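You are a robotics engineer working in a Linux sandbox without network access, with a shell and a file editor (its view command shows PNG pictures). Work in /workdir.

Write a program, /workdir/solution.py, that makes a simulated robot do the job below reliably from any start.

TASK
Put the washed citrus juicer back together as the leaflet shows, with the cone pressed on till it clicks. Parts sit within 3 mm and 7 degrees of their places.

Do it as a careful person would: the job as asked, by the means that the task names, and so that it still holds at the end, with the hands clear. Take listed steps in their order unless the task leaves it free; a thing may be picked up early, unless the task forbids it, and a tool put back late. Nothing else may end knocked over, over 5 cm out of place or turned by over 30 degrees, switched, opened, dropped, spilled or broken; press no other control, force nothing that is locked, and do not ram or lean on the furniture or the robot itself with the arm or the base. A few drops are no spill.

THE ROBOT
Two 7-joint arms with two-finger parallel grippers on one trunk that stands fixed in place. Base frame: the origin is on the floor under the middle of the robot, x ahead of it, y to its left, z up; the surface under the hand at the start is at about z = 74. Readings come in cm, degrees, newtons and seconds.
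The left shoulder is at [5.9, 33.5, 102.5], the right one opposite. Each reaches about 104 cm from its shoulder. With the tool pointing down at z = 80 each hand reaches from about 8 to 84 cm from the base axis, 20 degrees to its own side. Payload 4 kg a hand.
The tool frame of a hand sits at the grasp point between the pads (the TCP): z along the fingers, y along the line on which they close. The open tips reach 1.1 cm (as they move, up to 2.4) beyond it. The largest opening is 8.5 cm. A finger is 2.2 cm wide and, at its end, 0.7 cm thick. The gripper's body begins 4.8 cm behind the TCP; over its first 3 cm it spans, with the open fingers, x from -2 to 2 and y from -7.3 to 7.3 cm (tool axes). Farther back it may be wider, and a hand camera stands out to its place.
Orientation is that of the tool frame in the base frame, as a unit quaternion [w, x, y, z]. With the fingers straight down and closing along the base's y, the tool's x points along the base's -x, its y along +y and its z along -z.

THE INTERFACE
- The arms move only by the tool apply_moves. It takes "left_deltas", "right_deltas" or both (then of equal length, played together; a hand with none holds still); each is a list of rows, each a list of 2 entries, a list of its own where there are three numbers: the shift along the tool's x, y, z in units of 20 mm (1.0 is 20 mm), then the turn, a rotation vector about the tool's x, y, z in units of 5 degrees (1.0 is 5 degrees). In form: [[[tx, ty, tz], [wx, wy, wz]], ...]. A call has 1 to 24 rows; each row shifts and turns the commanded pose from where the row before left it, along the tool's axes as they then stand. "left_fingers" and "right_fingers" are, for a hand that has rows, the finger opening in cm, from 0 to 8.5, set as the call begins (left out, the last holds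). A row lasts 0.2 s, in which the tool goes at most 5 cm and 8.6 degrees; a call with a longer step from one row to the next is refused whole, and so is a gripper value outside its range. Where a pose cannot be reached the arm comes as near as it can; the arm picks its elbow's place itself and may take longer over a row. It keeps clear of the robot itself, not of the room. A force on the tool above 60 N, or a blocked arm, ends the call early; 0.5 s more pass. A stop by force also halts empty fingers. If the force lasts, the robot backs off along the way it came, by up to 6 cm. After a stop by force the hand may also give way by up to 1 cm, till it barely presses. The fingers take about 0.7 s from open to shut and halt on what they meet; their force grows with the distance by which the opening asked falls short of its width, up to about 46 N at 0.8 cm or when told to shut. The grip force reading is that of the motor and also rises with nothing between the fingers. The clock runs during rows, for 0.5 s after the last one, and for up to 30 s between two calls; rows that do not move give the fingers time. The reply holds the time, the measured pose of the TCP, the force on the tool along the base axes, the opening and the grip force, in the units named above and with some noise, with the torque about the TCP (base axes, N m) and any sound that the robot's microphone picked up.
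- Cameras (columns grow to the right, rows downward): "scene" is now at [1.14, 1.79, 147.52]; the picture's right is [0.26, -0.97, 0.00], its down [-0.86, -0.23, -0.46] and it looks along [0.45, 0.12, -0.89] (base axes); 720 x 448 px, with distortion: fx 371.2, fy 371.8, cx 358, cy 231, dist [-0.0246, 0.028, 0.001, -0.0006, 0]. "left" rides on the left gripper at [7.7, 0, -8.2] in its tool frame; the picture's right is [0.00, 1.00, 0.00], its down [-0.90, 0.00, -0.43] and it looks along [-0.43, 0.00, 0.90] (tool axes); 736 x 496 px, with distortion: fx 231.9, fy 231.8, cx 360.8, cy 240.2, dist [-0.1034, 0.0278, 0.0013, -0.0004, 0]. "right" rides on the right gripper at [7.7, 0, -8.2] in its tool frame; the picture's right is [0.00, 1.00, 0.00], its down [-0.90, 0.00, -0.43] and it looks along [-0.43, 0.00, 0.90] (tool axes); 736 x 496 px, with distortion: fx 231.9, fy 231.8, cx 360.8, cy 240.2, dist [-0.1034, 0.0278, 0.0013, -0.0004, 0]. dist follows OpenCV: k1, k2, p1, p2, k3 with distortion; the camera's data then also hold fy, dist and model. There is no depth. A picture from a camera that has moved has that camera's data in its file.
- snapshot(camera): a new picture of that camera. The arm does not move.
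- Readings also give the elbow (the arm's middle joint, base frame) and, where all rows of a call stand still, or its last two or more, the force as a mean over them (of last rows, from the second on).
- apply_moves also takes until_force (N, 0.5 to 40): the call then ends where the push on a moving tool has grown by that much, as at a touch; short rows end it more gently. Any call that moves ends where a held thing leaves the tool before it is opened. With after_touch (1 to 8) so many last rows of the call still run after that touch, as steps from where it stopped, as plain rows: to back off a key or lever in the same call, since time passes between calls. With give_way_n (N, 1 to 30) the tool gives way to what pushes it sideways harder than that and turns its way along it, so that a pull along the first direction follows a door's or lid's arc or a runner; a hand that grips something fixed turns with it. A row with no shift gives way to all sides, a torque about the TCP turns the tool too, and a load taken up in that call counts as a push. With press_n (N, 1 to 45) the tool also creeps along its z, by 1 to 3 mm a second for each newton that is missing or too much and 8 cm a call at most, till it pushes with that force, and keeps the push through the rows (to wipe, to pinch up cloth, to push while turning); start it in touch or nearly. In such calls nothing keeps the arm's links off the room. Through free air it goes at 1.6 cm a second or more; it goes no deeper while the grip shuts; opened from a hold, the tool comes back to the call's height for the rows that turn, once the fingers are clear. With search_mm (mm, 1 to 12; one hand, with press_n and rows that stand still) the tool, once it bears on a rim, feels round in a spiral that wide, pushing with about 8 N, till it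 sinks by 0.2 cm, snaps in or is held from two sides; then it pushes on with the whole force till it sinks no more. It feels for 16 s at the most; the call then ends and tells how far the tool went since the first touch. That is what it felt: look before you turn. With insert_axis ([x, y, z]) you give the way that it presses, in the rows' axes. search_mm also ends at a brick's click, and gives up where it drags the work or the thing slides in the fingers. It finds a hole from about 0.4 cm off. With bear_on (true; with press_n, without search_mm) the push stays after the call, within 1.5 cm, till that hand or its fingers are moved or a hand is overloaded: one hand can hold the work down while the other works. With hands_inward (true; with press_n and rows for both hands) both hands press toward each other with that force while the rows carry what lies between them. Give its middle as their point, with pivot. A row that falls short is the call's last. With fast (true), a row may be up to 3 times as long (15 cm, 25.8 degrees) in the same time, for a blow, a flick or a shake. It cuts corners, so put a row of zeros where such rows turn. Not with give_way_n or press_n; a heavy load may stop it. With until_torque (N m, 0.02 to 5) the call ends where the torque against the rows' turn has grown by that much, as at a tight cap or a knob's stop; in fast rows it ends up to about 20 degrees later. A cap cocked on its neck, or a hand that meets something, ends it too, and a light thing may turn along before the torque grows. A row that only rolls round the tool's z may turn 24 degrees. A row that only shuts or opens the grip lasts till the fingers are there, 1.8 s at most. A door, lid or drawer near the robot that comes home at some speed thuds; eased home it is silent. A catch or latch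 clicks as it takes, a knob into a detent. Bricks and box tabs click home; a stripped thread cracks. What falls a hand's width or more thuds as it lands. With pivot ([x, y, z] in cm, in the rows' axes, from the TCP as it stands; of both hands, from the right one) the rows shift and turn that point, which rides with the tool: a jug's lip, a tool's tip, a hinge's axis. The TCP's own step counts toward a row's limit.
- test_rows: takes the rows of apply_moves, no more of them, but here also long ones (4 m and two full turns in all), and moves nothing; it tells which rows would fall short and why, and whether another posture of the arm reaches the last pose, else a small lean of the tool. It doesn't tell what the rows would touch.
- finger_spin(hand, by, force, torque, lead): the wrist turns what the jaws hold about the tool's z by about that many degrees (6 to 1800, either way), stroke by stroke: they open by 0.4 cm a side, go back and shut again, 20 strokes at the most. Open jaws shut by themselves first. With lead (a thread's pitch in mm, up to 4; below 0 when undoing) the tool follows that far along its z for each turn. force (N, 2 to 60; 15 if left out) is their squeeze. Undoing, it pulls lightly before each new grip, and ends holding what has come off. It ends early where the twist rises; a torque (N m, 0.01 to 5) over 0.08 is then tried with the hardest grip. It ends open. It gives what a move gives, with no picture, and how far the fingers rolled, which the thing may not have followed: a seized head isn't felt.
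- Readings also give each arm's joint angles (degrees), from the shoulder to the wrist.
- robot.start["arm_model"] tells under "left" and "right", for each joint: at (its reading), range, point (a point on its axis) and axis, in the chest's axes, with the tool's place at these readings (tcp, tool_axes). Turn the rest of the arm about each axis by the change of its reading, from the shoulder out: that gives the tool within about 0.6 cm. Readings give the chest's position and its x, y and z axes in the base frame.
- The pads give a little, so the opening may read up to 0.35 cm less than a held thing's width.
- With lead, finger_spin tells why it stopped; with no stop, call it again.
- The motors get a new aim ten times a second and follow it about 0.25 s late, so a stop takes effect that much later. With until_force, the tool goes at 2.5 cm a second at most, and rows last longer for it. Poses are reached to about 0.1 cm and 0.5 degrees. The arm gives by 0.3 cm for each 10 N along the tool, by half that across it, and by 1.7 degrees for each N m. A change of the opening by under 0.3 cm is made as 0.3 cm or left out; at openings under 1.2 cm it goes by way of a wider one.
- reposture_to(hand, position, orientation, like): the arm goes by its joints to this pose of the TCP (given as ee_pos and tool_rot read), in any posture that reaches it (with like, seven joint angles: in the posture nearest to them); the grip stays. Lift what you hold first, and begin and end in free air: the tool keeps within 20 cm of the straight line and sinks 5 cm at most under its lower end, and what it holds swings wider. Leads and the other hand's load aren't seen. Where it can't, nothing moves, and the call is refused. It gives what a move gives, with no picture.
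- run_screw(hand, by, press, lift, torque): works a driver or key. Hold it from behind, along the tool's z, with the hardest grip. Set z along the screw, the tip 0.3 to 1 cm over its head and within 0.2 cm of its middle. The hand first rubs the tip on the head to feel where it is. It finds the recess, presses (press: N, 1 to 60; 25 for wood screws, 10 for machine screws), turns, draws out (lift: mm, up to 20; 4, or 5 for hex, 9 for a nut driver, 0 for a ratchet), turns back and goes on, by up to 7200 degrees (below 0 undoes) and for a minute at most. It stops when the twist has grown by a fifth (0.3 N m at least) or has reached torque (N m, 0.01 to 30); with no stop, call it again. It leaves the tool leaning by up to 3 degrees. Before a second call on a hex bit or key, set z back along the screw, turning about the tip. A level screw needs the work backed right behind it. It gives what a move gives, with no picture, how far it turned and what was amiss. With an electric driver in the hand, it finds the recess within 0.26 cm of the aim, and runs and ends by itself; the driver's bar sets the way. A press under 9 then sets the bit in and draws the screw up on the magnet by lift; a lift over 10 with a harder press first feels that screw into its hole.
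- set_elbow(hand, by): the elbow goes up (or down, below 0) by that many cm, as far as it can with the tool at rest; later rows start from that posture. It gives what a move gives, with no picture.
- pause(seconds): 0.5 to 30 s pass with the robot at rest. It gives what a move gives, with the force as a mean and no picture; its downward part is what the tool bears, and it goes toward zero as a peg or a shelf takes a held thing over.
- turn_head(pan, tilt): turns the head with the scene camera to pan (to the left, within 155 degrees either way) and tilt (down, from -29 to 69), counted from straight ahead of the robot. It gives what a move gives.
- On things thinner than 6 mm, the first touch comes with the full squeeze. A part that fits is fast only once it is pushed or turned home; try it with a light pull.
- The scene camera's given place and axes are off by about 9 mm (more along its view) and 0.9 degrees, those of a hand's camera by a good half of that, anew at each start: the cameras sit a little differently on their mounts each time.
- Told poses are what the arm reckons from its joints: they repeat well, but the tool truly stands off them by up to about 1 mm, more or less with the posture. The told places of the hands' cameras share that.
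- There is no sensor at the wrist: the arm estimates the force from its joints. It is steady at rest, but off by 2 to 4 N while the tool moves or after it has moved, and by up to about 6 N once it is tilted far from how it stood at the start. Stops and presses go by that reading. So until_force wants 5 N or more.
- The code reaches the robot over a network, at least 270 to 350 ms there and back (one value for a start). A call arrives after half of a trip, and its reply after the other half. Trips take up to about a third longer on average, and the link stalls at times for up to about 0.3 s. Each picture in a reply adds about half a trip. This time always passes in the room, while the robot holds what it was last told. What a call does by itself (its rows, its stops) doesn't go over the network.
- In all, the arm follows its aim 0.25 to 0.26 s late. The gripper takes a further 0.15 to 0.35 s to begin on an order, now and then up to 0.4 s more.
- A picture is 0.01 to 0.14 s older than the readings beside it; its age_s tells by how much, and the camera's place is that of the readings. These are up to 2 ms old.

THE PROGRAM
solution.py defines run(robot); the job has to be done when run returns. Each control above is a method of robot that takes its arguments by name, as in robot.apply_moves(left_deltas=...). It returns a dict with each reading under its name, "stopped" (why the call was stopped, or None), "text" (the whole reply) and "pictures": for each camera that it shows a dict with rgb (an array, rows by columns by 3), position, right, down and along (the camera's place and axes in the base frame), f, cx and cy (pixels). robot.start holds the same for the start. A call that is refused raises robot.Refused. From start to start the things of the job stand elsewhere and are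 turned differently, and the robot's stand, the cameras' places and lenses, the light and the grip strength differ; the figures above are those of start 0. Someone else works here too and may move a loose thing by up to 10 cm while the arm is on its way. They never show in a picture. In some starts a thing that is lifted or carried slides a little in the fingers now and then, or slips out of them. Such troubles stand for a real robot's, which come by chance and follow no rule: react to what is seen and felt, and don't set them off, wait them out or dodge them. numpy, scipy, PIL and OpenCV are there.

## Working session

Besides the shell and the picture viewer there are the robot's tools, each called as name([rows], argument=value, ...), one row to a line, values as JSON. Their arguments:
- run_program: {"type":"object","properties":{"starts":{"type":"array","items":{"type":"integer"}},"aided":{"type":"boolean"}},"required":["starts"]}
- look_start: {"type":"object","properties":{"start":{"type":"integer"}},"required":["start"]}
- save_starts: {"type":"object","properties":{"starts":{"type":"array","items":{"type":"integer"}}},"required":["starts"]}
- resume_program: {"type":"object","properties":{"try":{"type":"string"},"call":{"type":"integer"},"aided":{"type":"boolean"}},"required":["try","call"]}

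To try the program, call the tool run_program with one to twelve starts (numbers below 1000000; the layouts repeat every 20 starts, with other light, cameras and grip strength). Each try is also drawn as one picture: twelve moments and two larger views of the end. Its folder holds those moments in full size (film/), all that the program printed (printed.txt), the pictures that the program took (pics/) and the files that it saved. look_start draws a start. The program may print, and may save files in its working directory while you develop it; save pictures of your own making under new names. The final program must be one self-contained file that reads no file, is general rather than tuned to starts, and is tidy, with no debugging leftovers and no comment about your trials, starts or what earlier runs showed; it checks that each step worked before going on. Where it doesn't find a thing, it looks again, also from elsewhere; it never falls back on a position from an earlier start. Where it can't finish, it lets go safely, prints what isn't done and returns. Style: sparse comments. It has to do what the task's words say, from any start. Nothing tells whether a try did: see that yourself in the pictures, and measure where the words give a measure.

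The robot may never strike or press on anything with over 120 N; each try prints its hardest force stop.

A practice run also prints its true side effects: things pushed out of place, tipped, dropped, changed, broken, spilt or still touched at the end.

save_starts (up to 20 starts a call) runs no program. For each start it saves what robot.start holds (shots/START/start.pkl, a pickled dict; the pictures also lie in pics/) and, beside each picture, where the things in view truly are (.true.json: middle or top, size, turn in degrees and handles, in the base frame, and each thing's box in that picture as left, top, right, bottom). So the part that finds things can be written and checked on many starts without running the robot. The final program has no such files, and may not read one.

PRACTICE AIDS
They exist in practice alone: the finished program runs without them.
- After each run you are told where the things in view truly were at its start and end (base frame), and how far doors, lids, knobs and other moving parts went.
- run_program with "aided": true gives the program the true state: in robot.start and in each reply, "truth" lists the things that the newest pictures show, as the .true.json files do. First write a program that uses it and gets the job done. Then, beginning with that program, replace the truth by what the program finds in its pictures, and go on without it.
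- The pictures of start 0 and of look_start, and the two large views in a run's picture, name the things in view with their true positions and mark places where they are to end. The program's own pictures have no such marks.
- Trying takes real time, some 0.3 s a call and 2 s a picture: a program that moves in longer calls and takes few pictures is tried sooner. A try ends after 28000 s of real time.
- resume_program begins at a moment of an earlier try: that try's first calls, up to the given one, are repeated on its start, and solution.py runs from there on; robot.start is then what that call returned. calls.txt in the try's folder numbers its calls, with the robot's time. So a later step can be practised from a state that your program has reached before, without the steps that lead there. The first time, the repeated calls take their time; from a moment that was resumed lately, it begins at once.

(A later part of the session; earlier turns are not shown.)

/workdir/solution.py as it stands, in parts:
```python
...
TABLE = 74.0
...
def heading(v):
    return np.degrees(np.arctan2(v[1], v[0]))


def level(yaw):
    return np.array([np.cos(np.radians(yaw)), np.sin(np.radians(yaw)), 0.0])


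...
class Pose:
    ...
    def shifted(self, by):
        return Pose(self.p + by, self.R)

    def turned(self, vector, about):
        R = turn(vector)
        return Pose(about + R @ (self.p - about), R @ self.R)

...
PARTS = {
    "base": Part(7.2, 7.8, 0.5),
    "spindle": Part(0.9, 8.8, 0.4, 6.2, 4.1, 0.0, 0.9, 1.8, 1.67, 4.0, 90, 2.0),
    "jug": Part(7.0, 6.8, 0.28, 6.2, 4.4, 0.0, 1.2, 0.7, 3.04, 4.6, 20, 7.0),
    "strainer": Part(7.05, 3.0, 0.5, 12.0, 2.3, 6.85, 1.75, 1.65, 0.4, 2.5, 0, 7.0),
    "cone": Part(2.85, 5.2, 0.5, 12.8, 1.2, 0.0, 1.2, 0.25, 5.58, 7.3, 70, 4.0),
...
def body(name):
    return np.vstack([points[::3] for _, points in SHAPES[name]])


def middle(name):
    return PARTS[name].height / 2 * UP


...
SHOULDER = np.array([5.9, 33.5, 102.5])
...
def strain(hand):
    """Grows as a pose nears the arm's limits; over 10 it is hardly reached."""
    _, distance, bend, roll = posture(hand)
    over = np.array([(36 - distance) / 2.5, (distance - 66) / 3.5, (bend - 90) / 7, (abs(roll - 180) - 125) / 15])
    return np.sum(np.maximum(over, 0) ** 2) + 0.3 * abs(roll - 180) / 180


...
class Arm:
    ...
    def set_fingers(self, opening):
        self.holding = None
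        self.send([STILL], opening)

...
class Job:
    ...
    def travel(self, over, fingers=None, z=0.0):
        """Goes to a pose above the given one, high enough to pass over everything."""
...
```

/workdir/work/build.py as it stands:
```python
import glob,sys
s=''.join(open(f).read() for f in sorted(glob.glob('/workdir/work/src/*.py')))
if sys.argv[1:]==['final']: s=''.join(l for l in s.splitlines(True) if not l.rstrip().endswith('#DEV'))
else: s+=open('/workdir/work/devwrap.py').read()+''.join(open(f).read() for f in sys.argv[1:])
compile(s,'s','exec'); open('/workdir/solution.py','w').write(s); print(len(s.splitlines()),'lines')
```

View /workdir/work/v138.png

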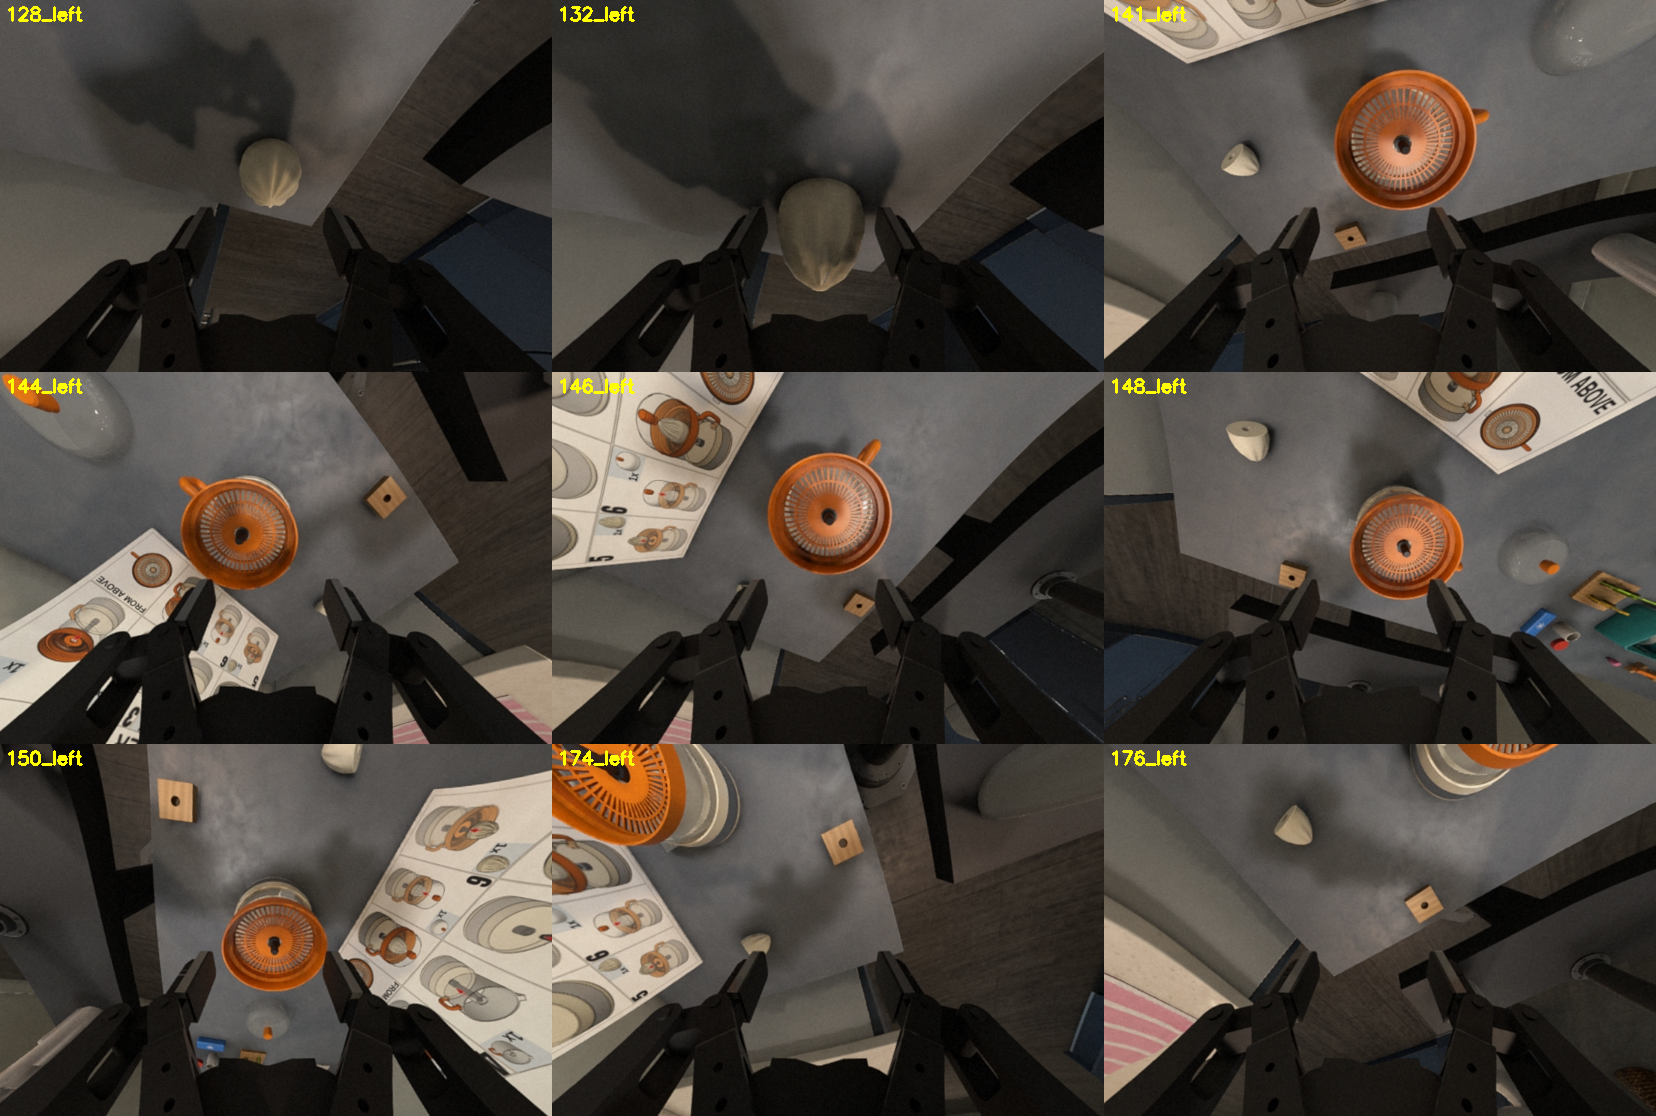

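```bash
cd /workdir && cat work/devwrap.py; for f in work/x3.py work/x4.py work/x5.py; do echo "## $f"; cat $f; done; echo; cat runs/035_start138/pics/176_left.json; sed -n 1,60p work/t44.py; cat work/lib2.py | head -60
```

```text
import pickle, builtins, time, traceback
KEY = dict(base='motor', spindle='drive', jug='juice jug', strainer='strainer', cone='cone', cover='dust cover')
TR = {}; SPY = []
def fmt(a):
    if isinstance(a, (str, bool, type(None), np.bool_)): return str(a)
    a = np.asarray(a, float)
    return '%.2f' % a if a.ndim == 0 else '[' + ' '.join('%.2f' % v for v in a.ravel()) + ']'
def note(*a):
    t = ' '.join(fmt(x) for x in a)
    with open('log.txt', 'a') as f: f.write('%3d %5.1f %s\n' % (SPY[0].n, SPY[0].last['t'], t))
    if t[:3].isupper() and t[0] != ' ': builtins.print(t[:110])
def err(name, pose):
    t = TR.get(name)
    if not t: return ''
    c = pose([1.35 * (name == 'jug'), 0, PARTS[name].height / 2])
    return 'e' + fmt(c - t['centre']) + 't%.1f/%d' % (pose.tilt, t['tilt'])
class Spy:
    def __init__(s, r): s.r = r; s.start = s.last = r.start; s.Refused = r.Refused; s.n = 0; s.calls = 0
    def __getattr__(s, k):
        def call(**kw):
            r = getattr(s.r, k)(**kw); s.calls += 1
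            if k == 'snapshot':
                s.n += 1; TR.clear()
                for t in r.get('truth') or []:
                    for n, w in KEY.items():
                        if w in t['name']: TR[n] = t
                cam = kw['camera']; tag = [f.name for f in traceback.extract_stack()][-3]
                pickle.dump(dict(pic=r['pictures'][cam], r={a: b for a, b in r.items() if a != 'pictures'}, cam=cam, settled=True, call=s.calls,
                                 last={a: b for a, b in s.last.items() if a != 'pictures'}), open(f'snap_{s.n:02d}_{tag}.pkl', 'wb'))
            else:
                s.last = r
                if r.get('heard'): note('   heard', str(r['heard']))
            return r
        return call
_run = run
def run(robot):
    SPY[:] = [Spy(robot)]; t = time.process_time()
    _run(SPY[0])
    note('end cpu', time.process_time() - t, 'calls', SPY[0].calls)
## work/x3.py

_place = Job.place; DONE = set()
def place(job, name):
    arm, bench = job.arm, job.bench
    if name in DONE: return _place(job, name)
    DONE.add(name); b = bench.poses['base'].p; home = bench.poses[name].p
    mode = int(round(b[0] / 3)) % 3; k = int(b[1] * 10) % 7
    def drop(at, height, lean=0):
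        job.travel(arm.aim); hand = arm.aim.turned(lean * arm.aim.R[:, 1], arm.aim.p)
        pts = (hand @ job.held)(body(name)); c = (hand @ job.held)(middle(name))
        goal = hand.shifted([at[0] - c[0], at[1] - c[1], TABLE + height - pts[:, 2].min()])
        job.travel(goal); arm.move(goal, step=1.5, touch=5); arm.set_fingers(PARTS[name].width + 1.4); raise Dropped
    if name == 'spindle':
        if mode == 0: drop(home + 1.0 * level(k * 50), 3.5)
        if mode == 1: drop(b + 3.2 * level(k * 50), 7.5, 12)
        if mode == 2: drop((home + b) / 2 + 9 * level(heading(home - b) + 90), 9, 5)
    if name == 'jug' and mode == 0: drop(b + 0.7 * level(k * 50), 7.3)
    if name == 'strainer' and mode == 1: drop(b + 0.45 * level(k * 50), 12.9)
    if name == 'cover' and mode == 2: drop(b + 1.0 * level(k * 50), 15.3)
    return _place(job, name)
Job.place = place
## work/x4.py

_check = Job.check
def check(job, name, leeway):
    _check(job, name, leeway)
    if name in PLAY:
        import copy
        keep = dict(job.bench.poses); seat = keep[name]; yaw = heading(seat.p - SHOULDER) + 120
        job.travel(Pose(seat.p + 4 * level(yaw), pointing(yaw))); view = job.look()
        pose, share = job.fit_on_stack(name, view); loose, better = job.fit_on_stack(name, view, 0.3)
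        c, s2 = job.fit_on_stack('cone' if name == 'cover' else 'spindle', view)
        note('   aside', name, share, better, loose.p[2] - seat.p[2], s2, (pose.p - c.p)[:2])
        job.bench.poses = keep
Job.check = check
## work/x5.py

# sabotage: first grip of some parts has a wrong in-hand model that pictures do not mend
_pick = Job.pick; _measure = Job.measure_held; GRIPS = {}
def victims(job):
    k = int(round(job.bench.poses['base'].p[0]))
    return [('spindle', 'cone'), ('jug', 'cover'), ('strainer', 'spindle')][k % 3] if k != 49 else ()
def pick(job, name):
    _pick(job, name); GRIPS[name] = GRIPS.get(name, 0) + 1
    if GRIPS[name] == 1 and name in victims(job):
        job.held = job.held.shifted([0.9, 0, 0]); note('SABOTAGE', name)
def measure_held(job, view):
    if GRIPS[job.name] == 1 and job.name in victims(job):
        view.hide((view.hand @ job.held)(body(job.name))); return False
    return _measure(job, view)
Job.pick = pick; Job.measure_held = measure_held

{"position": [50.02, 32.86, 108.36], "right": [-0.5445, -0.8388, 0.0014], "down": [-0.7577, 0.4926, 0.4281], "along": [-0.3599, 0.232, -0.9037], "f": 231.9, "cx": 360.8, "cy": 240.2, "fy": 231.8, "dist": [-0.1034, 0.0278, 0.0013, -0.0004, 0], "model": "radial", "age_s": 0.018}exec(open('/workdir/work/dev.py').read())
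V=[]
for run in sorted(glob.glob('runs/02[01]_*')+glob.glob('runs/03[012]_*')):
    fs=sorted(glob.glob(run+'/snap*'),key=lambda s:int(s.split('snap_')[1][:2]))
    for a,f in zip(fs[-8:-1],fs[-7:]):
        if 'check' in f and 'line_up' in a:
            v=views(f)[0]; c,k=true(v,'cover'),true(v,'cone')
            if c is not None and k is not None and abs(c.p[2]-87.35)<.06 and c.t['tilt']==0: V.append((v,c,k))
print(len(V)); rng=np.random.default_rng(0)
for dz in (0,-.1,-.2):
    E=[]
    for v,c,k in V:
        axis=k.p[:2]+rng.normal(size=2)*.08
        p,(s,)=fit(SHAPES['cover'][:1],Pose([*axis,87.4]),[v],[.3,.3,0,0,0,0])
        q,(s2,)=fit(SHAPES['cone'],Pose([*axis,86.8+dz]),[v],[.3,.3,0,0,0,0])
        E.append(np.r_[fwd(v,(p.p-q.p)-(c.p-k.p))[:2],s,s2])
    stat('cone dz %.1f'%dz,E)
import numpy as np, cv2, pickle
from scipy.spatial.transform import Rotation as Rot
DOWN = np.diag([-1.0, 1.0, -1.0]); UP = np.array([0, 0, 1.0])
SH = np.array([5.9, 33.5, 102.5])
def rot(axis, deg): return Rot.from_rotvec(np.radians(deg) * np.asarray(axis, float)).as_matrix()
def tool(yaw, pitch=0.0): return rot(UP, yaw) @ rot([0, 1, 0], pitch) @ DOWN
def qmat(q): return Rot.from_quat([q[1], q[2], q[3], q[0]]).as_matrix()
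def bearing(p): return np.degrees(np.arctan2(p[1] - SH[1], p[0] - SH[0]))
def split(p, R):
    x, y, z, w = Rot.from_matrix(R @ DOWN).as_quat()
    lo = bearing(p - 31 * R[:, 2]) - 6
    yaw = (np.degrees(2 * np.arctan2(z, w)) - lo) % 360 + lo
    return yaw, Rot.from_matrix(R @ DOWN @ rot(UP, -yaw)).as_rotvec()
Z = [[0.0, 0.0, 0.0], [0.0, 0.0, 0.0]]
def short(r, h='left'):
    return f"t {r['t']} p {r[h+'_ee_pos']} F {r[h+'_wrist_force']} op {r[h+'_opening']} gf {r[h+'_grasp_force']}" + (f" STOP {r['stopped'][28:70]}" if r['stopped'] else '') + ''.join(f' | {k}: {v}' for k, v in r.items() if not k.startswith(('left', 'right', 'chest', 'head', 'stopped')) and k not in ('t', 'text', 'truth', 'pictures', 'stopped'))
class Bot:
    def __init__(s, robot):
        s.r = robot; s.last = robot.start; s.n = 0; s.T = {}
        s.cmd = {h: s.pose(h) for h in ('left', 'right')}; s.upd(robot.start); s.yaw = 0.0
    def upd(s, r):
        for t in r.get('truth') or []: s.T[t['name']] = t
        if r.get('heard'): print('   HEARD', r['heard'])
    def tr(s, name):
        return [t for k, t in s.T.items() if name in k][0]
    def ts(s, *names):
        return ' ; '.join(f"{n} {s.tr(n)['centre']} yaw {s.tr(n)['yaw']} tilt {s.tr(n)['tilt']} z {s.tr(n)['foot_top_z'][0]}" for n in names)
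    def pose(s, h='left'):
        return np.array(s.last[h + '_ee_pos'], float), qmat(s.last[h + '_tool_rot'])
    def call(s, rows, fingers=None, h='left', **kw):
        a = {h + '_deltas': rows}
        if fingers is not None: a[h + '_fingers'] = fingers
        s.last = s.r.apply_moves(**a, **kw); s.upd(s.last)
        if s.last['stopped']: s.cmd[h] = s.pose(h)
        return s.last
    def go(s, p, R=None, fingers=None, step=4.0, h='left', turn=8.0, **kw):
        p0, R0 = s.cmd[h]
        R = R0 if R is None else R
        p = np.array(p, float)
        y0, s0 = split(p0, R0); y1, s1 = split(p, R)
        y0 += 360 * round((s.yaw - y0) / 360)
        if h == 'right': y1 = y0
        n = int(np.ceil(max(1e-6, np.linalg.norm(p - p0) / step, (abs(y1 - y0) + np.degrees(np.linalg.norm(s1 - s0))) / turn)))
        rows = []; Ra = R0
        for i in range(1, n + 1):
            f = i / n
            Rb = Rot.from_rotvec(s0 + f * (s1 - s0)).as_matrix() @ tool(y0 + f * (y1 - y0))
            rows.append([list(map(float, Ra.T @ (p - p0) / n / 2)), list(map(float, np.degrees(Rot.from_matrix(Ra.T @ Rb).as_rotvec()) / 5))]); Ra = Rb
        s.cmd[h] = (p, R)
        for i in range(0, len(rows), 24):
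            r = s.call(rows[i:i + 24], fingers, h, **kw)
            if r['stopped']: break
        if h == 'left': s.yaw = split(*s.pose())[0]
        e = s.pose(h)[0] - p
        if np.linalg.norm(e) > 0.25 and not r['stopped'] and not kw:
            if np.linalg.norm(e) > 0.8: print('   short by', np.round(e, 2), r[h + '_joint angles'])
            s.cmd[h] = s.pose(h)
        return r
    def snap(s, cam='left', tag=''):
        r = s.r.snapshot(camera=cam); s.upd(r)
```

```bash
cd /workdir && cp -r work/src work/src_v5 && cp solution.py work/final_b.py && cat work/dev.py && cat > work/x6.py <<'E'

# sabotage: the cone is let fall on its way to the stack
_place = Job.place; DONE = []
def place(job, name):
    arm, bench = job.arm, job.bench
    if name != 'cone' or DONE: return _place(job, name)
    DONE.append(name); b = bench.poses['base'].p; home = bench.poses[name].p
    k = int(b[1] * 10) % 7
    if abs(b[0] - 54.8) < .3 and abs(b[1] - 14.5) < .3: return _place(job, name)
    at = home + (b - home) * 0.25
    job.travel(arm.aim); hand = arm.aim.turned(55 * level(heading(at - SHOULDER) + 90 + 20 * k), arm.aim.p)
    if strain(hand) > 5: hand = arm.aim.turned(-55 * level(heading(at - SHOULDER) + 90 + 20 * k), arm.aim.p)
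    pts = (hand @ job.held)(body(name)); c = (hand @ job.held)(middle(name))
    goal = hand.shifted([at[0] - c[0], at[1] - c[1], TABLE + 12 - pts[:, 2].min()])
    job.travel(goal, z=goal.p[2]); arm.set_fingers(PARTS[name].width + 1.4); raise Dropped
Job.place = place
E
python work/build.py work/x6.py
```

```text
import sys,glob,pickle,json,os
def note(*a): pass
for f in sorted(glob.glob('/workdir/work/src/*.py')): exec(compile(open(f).read(),f,'exec'))
np.set_printoptions(precision=2,suppress=True,linewidth=170)
KEY=dict(base='motor',spindle='drive',jug='juice jug',strainer='strainer',cone='cone',cover='dust cover',holder='holder')
def qm(q): return Rotation.from_quat([q[1],q[2],q[3],q[0]]).as_matrix()
_c={}
def cams(run):
    if run not in _c:
        d={}
        for c in ('left','scene'):
            j=json.load(open(f'{run}/pics/000_{c}.json')); j['rgb']=cv2.imread(f'{run}/pics/000_{c}.png')[...,::-1]
            d[c]=Camera(j)
        if os.path.exists(run+'/mount.npy'): d['left'].mount[:]=np.load(run+'/mount.npy')
        _c[run]=d
    return _c[run]
def camtcp(pic): return (Pose(pic['position'],np.array([pic[k] for k in ('right','down','along')]).T)@LENS.inverse()).p
def views(pat):
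    out=[]
    for f in sorted(glob.glob(pat)):
        d=pickle.load(open(f,'rb')); l=d['last']; run=os.path.dirname(f)
        if d['cam']=='right': continue
        v=View(d['pic'],cams(run)[d['cam']],l['left_ee_pos'] if d['cam']=='left' and d.get('settled') else None if d['cam']!='left' else camtcp(d['pic']),l['left_opening'])
        v.name=f; v.last=l; v.truth=d['r'].get('truth') or []; v.raw=d['pic']['rgb']; v.cam=d['cam']; out.append(v)
    return out
HH=dict(base=7.8,spindle=8.8,jug=6.8,strainer=3.0,cone=5.2,cover=7.7,holder=2.0)
def true(v,name):
    t=[t for t in v.truth if KEY[name] in t['name']]
    if not t: return None
    t=t[0]; c=np.array(t['centre'],float); c[2]-=HH[name]/2
    if abs(c[2]-74)<0.11: c[2]=74
    if name=='jug': c-=1.35*level(t['yaw'])
    p=Pose(c,turn(t['yaw']*UP)); p.t=t; return p
def draw(v,items,size=460,g=0.7,box=None,mask=False,label=''):
    im=(255*(np.asarray(v.raw)/255)**g).astype(np.uint8)[...,::-1].copy()
    if mask: im[v.hidden>0]=im[v.hidden>0]//2+np.array([0,60,0],np.uint8)
    P=[]
    for pieces,pose in items:
        for ch,pts in pieces: P.append(outline(v,pose,pts,70)[1])
    if box is None:
        al=np.clip(np.vstack(P),0,[735,495]); c=(al.max(0)+al.min(0))/2; h=(al.max(0)-al.min(0)).max()/2+10
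    else: c=np.array(box[:2],float); h=box[2]
    s=size/(2*h); M=np.array([[s,0,size/2-s*c[0]],[0,s,size/2-s*c[1]]])
    im=cv2.warpAffine(im,M,(size,size),flags=cv2.INTER_CUBIC)
    cols=[(0,255,0),(255,0,0),(0,0,255),(255,255,0),(255,0,255),(0,255,255)]
    for k,uv in enumerate(P):
        for u in uv@M[:,:2].T+M[:,2]:
            if abs(u).max()<3000: cv2.circle(im,tuple(np.round(u*16).astype(int)),14,cols[k%6],-1,cv2.LINE_AA,4)
    cv2.putText(im,(v.name.split('/')[-2][-7:]+' '+v.name.split('/')[-1][5:-4]+' '+label),(4,14),0,0.45,(0,255,255),1)
    return im
def tile(ims,cols,out):
    H=max(i.shape[0] for i in ims); W=max(i.shape[1] for i in ims)
    M=np.zeros((H*((len(ims)+cols-1)//cols),W*cols,3),np.uint8)
    for k,i in enumerate(ims): M[k//cols*H:k//cols*H+i.shape[0],k%cols*W:k%cols*W+i.shape[1]]=i
    cv2.imwrite(out,M)
RUNS=[r for r in sorted(glob.glob('/workdir/runs/01[01]_start*')) if not r.endswith(('t1','t10'))]
def heldname(v):
    o=v.last['left_opening']
    for n in ORDER:
        if abs(o-PARTS[n].width)<0.15: return n
def lineups(name,pat='runs/01[2-9]_*/snap*line_up.pkl'):
    return [v for v in views(pat) if v.cam=='left' and heldname(v)==name and true(v,name) is not None]
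def fwd(v,e):
    y=swing_twist(v.hand.R)[1]; return np.array([e@level(y),e@level(y+90),e[2]])
def mid(name,p): return p([0,0,PARTS[name].height/2])
def stat(tag,E):
    E=np.array(E); print(f'{tag:28s} n={len(E)} mean',E.mean(0),'sd',E.std(0),'min',E.min(0),'max',E.max(0))
def iviews(pat):
    for f in sorted(glob.glob(pat)): yield from views(f)
def fmt(a): return '%.2f'%a
def err(*a): return ''
1324 lines
```

run_program(starts=[138,140,141,142,143,144], aided=true)

```text
start 138: the program ran to its end; ended at 348 s after 176 calls; force stops 0; side effects: none; picture: runs/036_start138/film.png
truly, at the start (base frame, cm): juicer motor base middle [54.8, 14.5, 77.9], turned -85.0 degrees; drive spindle middle [35.1, 30.7, 78.8], turned -87.0 degrees; juice jug middle [38.9, -6.1, 77.4], turned -89.0 degrees; pulp strainer middle [57.7, 33.5, 75.5], turned -12.0 degrees; dust cover middle [60.2, -16.7, 77.8], turned -3.0 degrees; reamer cone middle [37.6, 51.5, 76.6], turned 163.0 degrees; ice pack middle [44.5, -36.5, 75.1], turned -90.0 degrees; spindle holder middle [35.1, 30.7, 75.0], turned -87.0 degrees; short divider middle [57.3, -45.0, 77.4], turned -90.0 degrees; long divider middle [61.4, -45.0, 77.4], turned -90.0 degrees; dressing pot middle [45.5, -46.0, 76.0], turned -90.0 degrees; peg rack middle [59.5, -45.0, 75.5], turned -90.0 degrees; leaflet middle [83.2, 19.9, 87.3], turned -97.0 degrees
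truly, at the end (base frame, cm): juicer motor base middle [54.8, 14.5, 77.9], turned -85.0 degrees; drive spindle middle [54.8, 14.4, 84.6], turned -85.0 degrees; juice jug middle [54.8, 13.0, 83.6], turned -90.0 degrees; pulp strainer middle [54.8, 14.5, 87.5], turned 7.0 degrees; dust cover middle [54.8, 14.5, 91.2], turned 10.0 degrees; reamer cone middle [54.8, 14.4, 89.3], turned 165.0 degrees; spindle holder middle [35.1, 30.7, 75.0], turned -87.0 degrees; dressing pot middle [45.5, -46.0, 76.0], turned -90.0 degrees; ice pack middle [44.5, -36.5, 75.1], turned -90.0 degrees; short divider middle [57.3, -45.0, 77.4], turned -90.0 degrees; long divider middle [61.4, -45.0, 77.4], turned -90.0 degrees; peg rack middle [59.5, -45.0, 75.5], turned -90.0 degrees; lunch box middle [54.5, -65.5, 77.0], turned -90.0 degrees
DROPPED jug [38.96 -4.76 88.94] 
MISSED strainer the strainer did not go down to its seat
DROPPED cover [59.92 -16.30 98.30] snapthud

start 140: the program ran to its end; ended at 298 s after 151 calls; force stops 0; side effects: none; picture: runs/036_start140/film.png
truly, at the start (base frame, cm): juicer motor base middle [46.3, 17.5, 77.9], turned -95.0 degrees; drive spindle middle [30.4, 25.8, 78.8], turned -85.0 degrees; juice jug middle [38.9, -18.1, 77.4], turned -88.0 degrees; pulp strainer middle [43.0, 37.1, 75.5], turned 1.0 degrees; dust cover middle [54.5, -0.4, 77.8], turned 89.0 degrees; reamer cone middle [45.4, 51.1, 76.6], turned 75.0 degrees; ice pack middle [39.5, -36.5, 75.1], turned -90.0 degrees; short divider middle [52.3, -45.0, 77.4], turned -90.0 degrees; long divider middle [56.4, -45.0, 77.4], turned -90.0 degrees; spindle holder middle [30.4, 25.8, 75.0], turned -85.0 degrees; peg rack middle [54.5, -45.0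, 75.5], turned -90.0 degrees; dressing pot middle [40.5, -46.0, 76.0], turned -90.0 degrees; leaflet middle [79.0, 18.2, 87.3], turned -90.0 degrees
truly, at the end (base frame, cm): juicer motor base middle [46.3, 17.5, 77.9], turned -95.0 degrees; drive spindle middle [46.3, 17.5, 84.6], turned -96.0 degrees; juice jug middle [46.3, 16.2, 83.6], turned -90.0 degrees; pulp strainer middle [46.4, 17.5, 87.5], turned 0.0 degrees; dust cover middle [46.4, 17.6, 91.2], turned 89.0 degrees; reamer cone middle [46.3, 17.5, 89.3], turned 96.0 degrees; dressing pot middle [40.5, -46.0, 76.0], turned -90.0 degrees; spindle holder middle [30.4, 25.8, 75.0], turned -85.0 degrees; short divider middle [52.3, -45.0, 77.4], turned -90.0 degrees; ice pack middle [39.5, -36.5, 75.1], turned -90.0 degrees; long divider middle [56.4, -45.0, 77.4], turned -90.0 degrees; peg rack middle [54.5, -45.0, 75.5], turned -90.0 degrees; lunch box middle [49.5, -65.5, 77.0], turned -90.0 degrees
AGAIN jug
MISSED cone the arm could not get there

start 141: the program ran to its end; ended at 354 s after 171 calls; force stops 0; side effects: none; picture: runs/036_start141/film.png
truly, at the start (base frame, cm): juicer motor base middle [46.7, 21.8, 77.9], turned 7.0 degrees; drive spindle middle [28.4, 36.6, 78.8], turned -87.0 degrees; juice jug middle [30.4, -15.1, 77.4], turned -100.0 degrees; pulp strainer middle [47.2, 42.1, 75.5], turned 51.0 degrees; dust cover middle [47.5, -1.4, 77.8], turned 0.0 degrees; reamer cone middle [31.1, 49.1, 76.6], turned -153.0 degrees; spindle holder middle [28.4, 36.6, 75.0], turned -87.0 degrees; leaflet middle [73.0, 12.5, 87.3], turned -87.0 degrees; ice pack middle [34.5, -36.5, 75.1], turned -90.0 degrees
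truly, at the end (base frame, cm): juicer motor base middle [46.7, 21.8, 77.9], turned 7.0 degrees; drive spindle middle [46.7, 21.8, 84.6], turned -111.0 degrees; juice jug middle [46.7, 20.4, 83.6], turned -90.0 degrees; pulp strainer middle [46.7, 21.7, 87.5], turned 55.0 degrees; dust cover middle [46.7, 21.7, 91.2], turned 3.0 degrees; reamer cone middle [46.7, 21.8, 89.3], turned -164.0 degrees; dressing pot middle [35.5, -46.0, 76.0], turned -90.0 degrees; short divider middle [47.3, -45.0, 77.4], turned -90.0 degrees; long divider middle [51.4, -45.0, 77.4], turned -90.0 degrees; ice pack middle [34.5, -36.5, 75.1], turned -90.0 degrees; spindle holder middle [28.4, 36.6, 75.0], turned -87.0 degrees; peg rack middle [49.5, -45.0, 75.5], turned -90.0 degrees; lunch box middle [44.5, -65.5, 77.0], turned -90.0 degrees
DROPPED cone [35.66 42.04 94.51] thud
HUNT cone
SEARCH cone

start 142: the program ran to its end; ended at 354 s after 184 calls; force stops 0; side effects: none; picture: runs/036_start142/film.png
truly, at the start (base frame, cm): juicer motor base middle [51.0, 19.6, 77.9], turned -79.0 degrees; drive spindle middle [26.2, 29.0, 78.8], turned -117.0 degrees; juice jug middle [32.8, -10.7, 77.4], turned 168.0 degrees; pulp strainer middle [57.9, 40.4, 75.5], turned 3.0 degrees; dust cover middle [52.6, -7.0, 77.8], turned -180.0 degrees; reamer cone middle [34.1, 43.1, 76.6], turned -108.0 degrees; leaflet middle [72.6, 8.2, 87.3], turned -90.0 degrees; spindle holder middle [26.2, 29.0, 75.0], turned -117.0 degrees; ice pack middle [34.5, -36.5, 75.1], turned -90.0 degrees; long divider middle [51.4, -45.0, 77.4], turned -90.0 degrees; short divider middle [47.3, -45.0, 77.4], turned -90.0 degrees; peg rack middle [49.5, -45.0, 75.5], turned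 -90.0 degrees
truly, at the end (base frame, cm): juicer motor base middle [51.0, 19.6, 77.9], turned -79.0 degrees; drive spindle middle [51.0, 19.6, 84.6], turned -136.0 degrees; juice jug middle [51.0, 18.3, 83.6], turned -91.0 degrees; pulp strainer middle [50.9, 19.7, 87.5], turned 5.0 degrees; dust cover middle [51.0, 19.7, 91.2], turned -179.0 degrees; reamer cone middle [51.0, 19.6, 89.3], turned -130.0 degrees; dressing pot middle [35.5, -46.0, 76.0], turned -90.0 degrees; short divider middle [47.3, -45.0, 77.4], turned -90.0 degrees; long divider middle [51.4, -45.0, 77.4], turned -90.0 degrees; ice pack middle [34.5, -36.5, 75.1], turned -90.0 degrees; spindle holder middle [26.2, 29.0, 75.0], turned -117.0 degrees; peg rack middle [49.5, -45.0, 75.5], turned -90.0 degrees; lunch box middle [44.5, -65.5, 77.0], turned -90.0 degrees
DROPPED jug [34.12 -10.96 88.32] 
DROPPED jug [33.25 -11.32 88.81] 
MISSED cone the arm could not get there
SLIDE cover [-0.10 0.15 0.00]

start 143: the program ran to its end; ended at 330 s after 164 calls; force stops 0; side effects: none; picture: runs/036_start143/film.png
truly, at the start (base frame, cm): juicer motor base middle [55.2, 9.0, 77.9], turned 106.0 degrees; drive spindle middle [37.7, 22.7, 78.8], turned -101.0 degrees; juice jug middle [36.5, 5.9, 77.4], turned 91.0 degrees; pulp strainer middle [56.6, 34.4, 75.5], turned -62.0 degrees; dust cover middle [51.6, -14.8, 77.8], turned 72.0 degrees; reamer cone middle [38.7, 36.5, 76.6], turned 93.0 degrees; spindle holder middle [37.7, 22.7, 75.0], turned -101.0 degrees; leaflet middle [81.1, 4.7, 87.3], turned -95.0 degrees
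truly, at the end (base frame, cm): juicer motor base middle [55.2, 9.0, 77.9], turned 106.0 degrees; juice jug middle [55.3, 7.6, 83.6], turned -90.0 degrees; pulp strainer middle [55.3, 8.9, 87.5], turned -52.0 degrees; dust cover middle [55.3, 9.0, 91.2], turned 72.0 degrees; reamer cone middle [55.2, 9.0, 89.3], turned 88.0 degrees; ice pack middle [39.5, -46.5, 75.1], turned -90.0 degrees; spindle holder middle [37.7, 22.7, 75.0], turned -101.0 degrees; dressing pot middle [40.5, -56.0, 76.0], turned -90.0 degrees; short divider middle [52.3, -55.0, 77.4], turned -90.0 degrees; long divider middle [56.4, -55.0, 77.4], turned -90.0 degrees; peg rack middle [54.5, -55.0, 75.5], turned -90.0 degrees
AGAIN strainer
DROPPED cone [38.95 36.36 83.87]

start 144: the program ran to its end; ended at 370 s after 164 calls; force stops 0; side effects: juicer cone on the floor; picture: runs/036_start144/film.png
truly, at the start (base frame, cm): juicer motor base middle [35.5, 10.9, 77.9], turned -76.0 degrees; drive spindle middle [29.3, 29.4, 78.8], turned -87.0 degrees; juice jug middle [34.0, -9.0, 77.4], turned 90.0 degrees; pulp strainer middle [51.1, 30.9, 75.5], turned -28.0 degrees; dust cover middle [53.7, -13.1, 77.8], turned 95.0 degrees; reamer cone middle [27.9, 46.2, 76.6], turned 39.0 degrees; leaflet middle [73.7, 13.8, 87.3], turned -89.0 degrees; spindle holder middle [29.3, 29.4, 75.0], turned -87.0 degrees; ice pack middle [34.5, -41.5, 75.1], turned -90.0 degrees
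truly, at the end (base frame, cm): juicer motor base middle [35.5, 10.9, 77.9], turned -76.0 degrees; drive spindle middle [35.5, 11.0, 84.6], turned -136.0 degrees; juice jug middle [35.5, 9.6, 83.6], turned -94.0 degrees; pulp strainer middle [35.6, 10.9, 87.5], turned -28.0 degrees; dust cover middle [53.7, -13.1, 77.8], turned 95.0 degrees; dressing pot middle [35.5, -51.0, 76.0], turned -90.0 degrees; short divider middle [47.3, -50.0, 77.4], turned -90.0 degrees; ice pack middle [34.5, -41.5, 75.1], turned -90.0 degrees; spindle holder middle [29.5, 28.6, 75.0], turned -84.0 degrees; long divider middle [51.4, -50.0, 77.4], turned -90.0 degrees; peg rack middle [49.5, -50.0, 75.5], turned -90.0 degrees; lunch box middle [44.5, -70.5, 77.0], turned -90.0 degrees
DROPPED cone [29.99 37.23 94.57] thud
HUNT cone
SEARCH cone
AGAIN cone
AGAIN cone
AGAIN cone
Stopped: the cone was not found.
Not in place: cone, cover.
The cone is not pressed home.
```

```bash
cd /workdir && for s in 141 143 144; do echo "== $s"; awk '/shut cone/{p=1} p' runs/036_start$s/log.txt | cut -c1-170 | head -42; done
```

```text
== 141
 24 201.0    shut cone 5.52
 24 214.4    heard thud
 24 214.4 DROPPED cone [35.66 42.04 94.51] thud
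 24 217.2    plan cone 0.35 [16.82 38.28 41.71 174.44] lean 10.00
 25 222.3 HUNT cone
 29 237.9    found cone 0.59e[10.31 13.70 12.69]t4.4/0 0.58e[10.41 13.39 12.37]t1.8/0 0.56e[10.22 13.81 12.78]t7.2/0
 29 237.9 SEARCH cone
 30 253.8    plan cone 0.09 [-38.97 39.75 33.53 128.97] lean 0.00
 31 256.9    spot cone 1.00 e[-0.06 0.01 0.00]t0.0/0
 31 256.9    spot cover 0.78 e[-0.02 0.01 0.05]t0.0/0
 31 256.9    plan cone 0.09 [-39.81 39.80 33.56 129.81] lean 0.00
 32 265.5    track cone 0.80 e[0.02 0.03 -0.01]t0.2/0
 33 270.5    track cone 0.80 e[0.03 0.05 -0.04]t0.6/0
 33 273.2    shut cone 5.61
 34 278.9    held cone 0.73 e[-0.08 0.06 -0.05]t0.0/0 0.77 e[-0.08 0.09 -0.07]t0.7/0 prior e[-0.09 0.03 0.00]t0.1/0
 34 278.9    stack strainer 0.89 e[-0.08 0.04 0.03]t0.0/0 shift [0.02 0.01 0.03]
 34 287.6    sink True 0.01 [0.03 -0.06] [1.30 -0.20 0.90]
 35 291.9    on stack cone 0.73 e[-0.07 0.02 -0.00]t0.0/0
 35 291.9    loose cone 0.77 e[-0.07 0.03 0.08]t1.2/0
 35 291.9 check cone
 35 300.4    press [0.12 -0.04 -0.05] [-0.30 0.00 6.90] 
 35 301.9    press [0.13 -0.01 -0.07] [-0.40 -0.30 12.60] 
 35 303.2    press [0.13 -0.10 -0.08] [-0.10 -0.10 18.00] 
 35 304.9    heard snap
 35 304.9    press [0.15 -0.02 -0.19] [0.10 0.60 23.60] snap
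 35 306.7    plan cover 0.05 [-40.00 55.33 52.07 200.00] lean 0.00
 36 309.3    spot cover 0.56 e[-0.18 0.05 0.05]t0.0/0
 36 309.3    plan cover 0.04 [-40.07 55.18 51.95 200.07] lean 0.00
 37 315.6    track cover 0.79 e[-0.03 0.03 0.12]t0.3/0
 38 320.5    track cover 0.70 e[0.02 0.04 0.09]t0.5/0
 38 322.8    shut cover 2.40
 39 329.1    held cover 0.77 e[-0.01 0.04 -0.02]t0.6/0 0.78 e[-0.01 0.04 -0.02]t0.7/0 prior e[0.01 -0.02 0.07]t0.2/0
 39 329.1    stack strainer 1.00 e[-0.08 -0.02 0.02]t0.0/0 shift [-0.04 -0.02 0.02]
 39 344.9    sink True -0.02 [0.01 -0.05] [0.40 -1.20 0.80]
 40 349.0    on stack cover 0.88 e[-0.07 0.04 0.05]t0.0/0
 40 349.0    on stack cone 0.54 e[-0.03 -0.03 -0.05]t0.0/0
 41 350.8    on stack cover 0.88 e[-0.07 0.04 0.05]t0.0/0
 41 350.8    loose cover 0.66 e[-0.11 0.03 -0.03]t0.4/0
 41 350.8    on stack cone 0.46 e[-0.03 -0.04 -0.05]t0.0/0
 41 350.8    off cover [-0.04 -0.02]
 41 350.8 check cover
 41 354.2 end cpu 27.81 calls 171.00
== 143
 27 217.7    shut cone 5.48
 27 219.5 DROPPED cone [38.95 36.36 83.87] 
 27 222.4    plan cone 0.28 [-2.96 36.09 36.56 133.19] lean 10.00
 28 226.2    spot cone 0.94 e[0.13 0.03 0.00]t0.0/0
 28 226.2    plan cone 0.28 [-2.99 36.94 37.13 133.03] lean 10.00
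 29 234.8    track cone 0.82 e[0.12 0.02 -0.02]t0.1/0
 30 240.0    track cone 0.81 e[0.09 0.04 0.00]t0.4/0
 30 242.6    shut cone 5.43
 31 248.9    held cone 0.77 e[0.12 0.06 -0.03]t0.2/0 0.84 e[0.09 0.12 -0.06]t3.2/0 prior e[0.12 0.03 -0.08]t0.2/0
 31 248.9    stack strainer 0.76 e[0.04 -0.01 0.01]t0.0/0 shift [-0.04 -0.01 0.01]
 31 258.3    sink True 0.06 [0.01 0.00] [0.80 0.00 1.50]
 32 262.7    on stack cone 0.73 e[0.09 0.04 -0.00]t0.0/0
 32 262.7    loose cone 0.73 e[0.10 0.03 0.04]t0.2/0
 32 262.7 check cone
 32 271.1    press [0.06 0.00 0.02] [1.30 -0.30 8.00] 
 32 272.5    press [0.11 -0.07 0.00] [0.60 -0.40 11.90] 
 32 274.0    press [0.08 -0.08 -0.01] [0.80 -0.50 15.90] 
 32 275.5    press [0.06 -0.02 -0.03] [1.20 -0.50 21.10] 
 32 277.1    heard snap
 32 277.1    press [0.12 -0.04 -0.14] [0.50 0.40 23.80] snap
 32 279.0    plan cover 0.25 [-47.26 62.15 47.80 188.15] lean 10.00
 33 281.7    spot cover 0.43 e[0.14 0.05 0.05]t0.0/0
 33 281.7    plan cover 0.20 [-46.47 67.41 63.48 186.47] lean 0.00
 34 288.4    track cover 0.83 e[0.16 -0.02 0.16]t0.4/0
 35 293.6    track cover 0.72 e[0.15 -0.02 0.08]t0.8/0
 35 296.4    shut cover 2.40
 36 303.0    held cover 0.76 e[0.12 0.04 0.01]t0.5/1 0.78 e[0.12 0.05 0.01]t0.5/1 prior e[0.14 -0.01 0.13]t0.2/1
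 36 303.0    stack strainer 1.00 e[0.06 -0.05 0.03]t0.0/0 shift [-0.02 -0.04 0.03]
 36 319.9    sink True -0.02 [0.05 -0.13] [0.30 0.60 -0.30]
 37 324.1    on stack cover 0.89 e[0.13 -0.02 0.05]t0.0/0
 37 324.1    on stack cone 0.46 e[0.11 0.07 -0.05]t0.0/0
 38 326.1    on stack cover 0.79 e[0.13 -0.02 0.05]t0.0/0
 38 326.1    loose cover 0.71 e[0.14 0.01 0.03]t0.5/0
 38 326.1    on stack cone 0.42 e[0.15 0.10 -0.05]t0.0/0
 38 326.1    off cover [0.09 -0.11]
 38 326.1 check cover
 38 329.4 end cpu 22.51 calls 164.00
== 144
 24 190.7    shut cone 5.40
 24 200.1    heard thud
 24 200.1 DROPPED cone [29.99 37.23 94.57] thud
 24 202.9    heard thud
 24 202.9    plan cone 6.32 [21.21 31.57 42.15 204.81] lean 20.00
 25 208.6 HUNT cone
 29 226.8    found cone 0.65e[19.23 -60.09 86.56]t4.1/0 0.64e[19.19 -60.04 86.60]t5.8/0 0.62e[19.17 -60.01 86.63]t6.1/0
 29 226.8 SEARCH cone
 30 242.3    plan cone 28.50 [-11.96 37.71 36.33 173.82] lean 50.00
 31 248.0    spot cone 0.24 e[50.23 -42.18 74.00]t0.0/0
 31 248.0    plan cone 27.19 [-7.26 36.79 36.09 178.12] lean 50.00
 32 256.6    track cone 0.47 e[50.20 -42.31 73.96]t0.0/0
 32 256.6 AGAIN cone
 32 256.6    plan cone 27.17 [-7.26 36.79 36.09 178.12] lean 50.00
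 33 260.4    spot cone 0.22 e[50.24 -42.61 74.00]t0.0/0
 33 260.4    plan cone 26.91 [-7.93 36.86 36.05 177.93] lean 50.00
 34 268.7    track cone 0.37 e[50.24 -42.72 74.01]t0.0/0
 34 268.7 AGAIN cone
 34 268.7    plan cone 26.91 [-7.93 36.86 36.05 177.93] lean 50.00
 35 272.5    spot cone 0.22 e[51.50 -41.78 74.00]t0.0/0
 35 272.5    plan cone 36.04 [-6.41 37.98 34.72 178.07] lean 50.00
 36 280.8    track cone 0.42 e[50.99 -41.64 74.07]t0.1/0
 36 280.8 AGAIN cone
 36 280.8    plan cone 52.55 [-6.90 39.84 33.55 173.89] lean 50.00
 41 303.6    found cone 0.54e[19.64 -60.01 86.52]t10.7/0 0.49e[52.92 -71.86 76.11]t20.2/0 0.48e[49.91 -51.86 74.95]t16.7/0
 45 329.4    found cone 0.41e[18.72 -54.94 77.07]t111.5/0 0.28e[0.26 -22.18 74.34]t7.5/0 0.28e[52.50 -66.39 74.19]t4.2/0
 49 356.8    found cone 0.46e[19.36 -60.41 86.57]t4.5/0 0.42e[23.54 -62.84 76.62]t100.6/0 0.40e[20.17 -63.58 76.54]t35.1/0
 49 369.4 end cpu 51.32 calls 164.00
```

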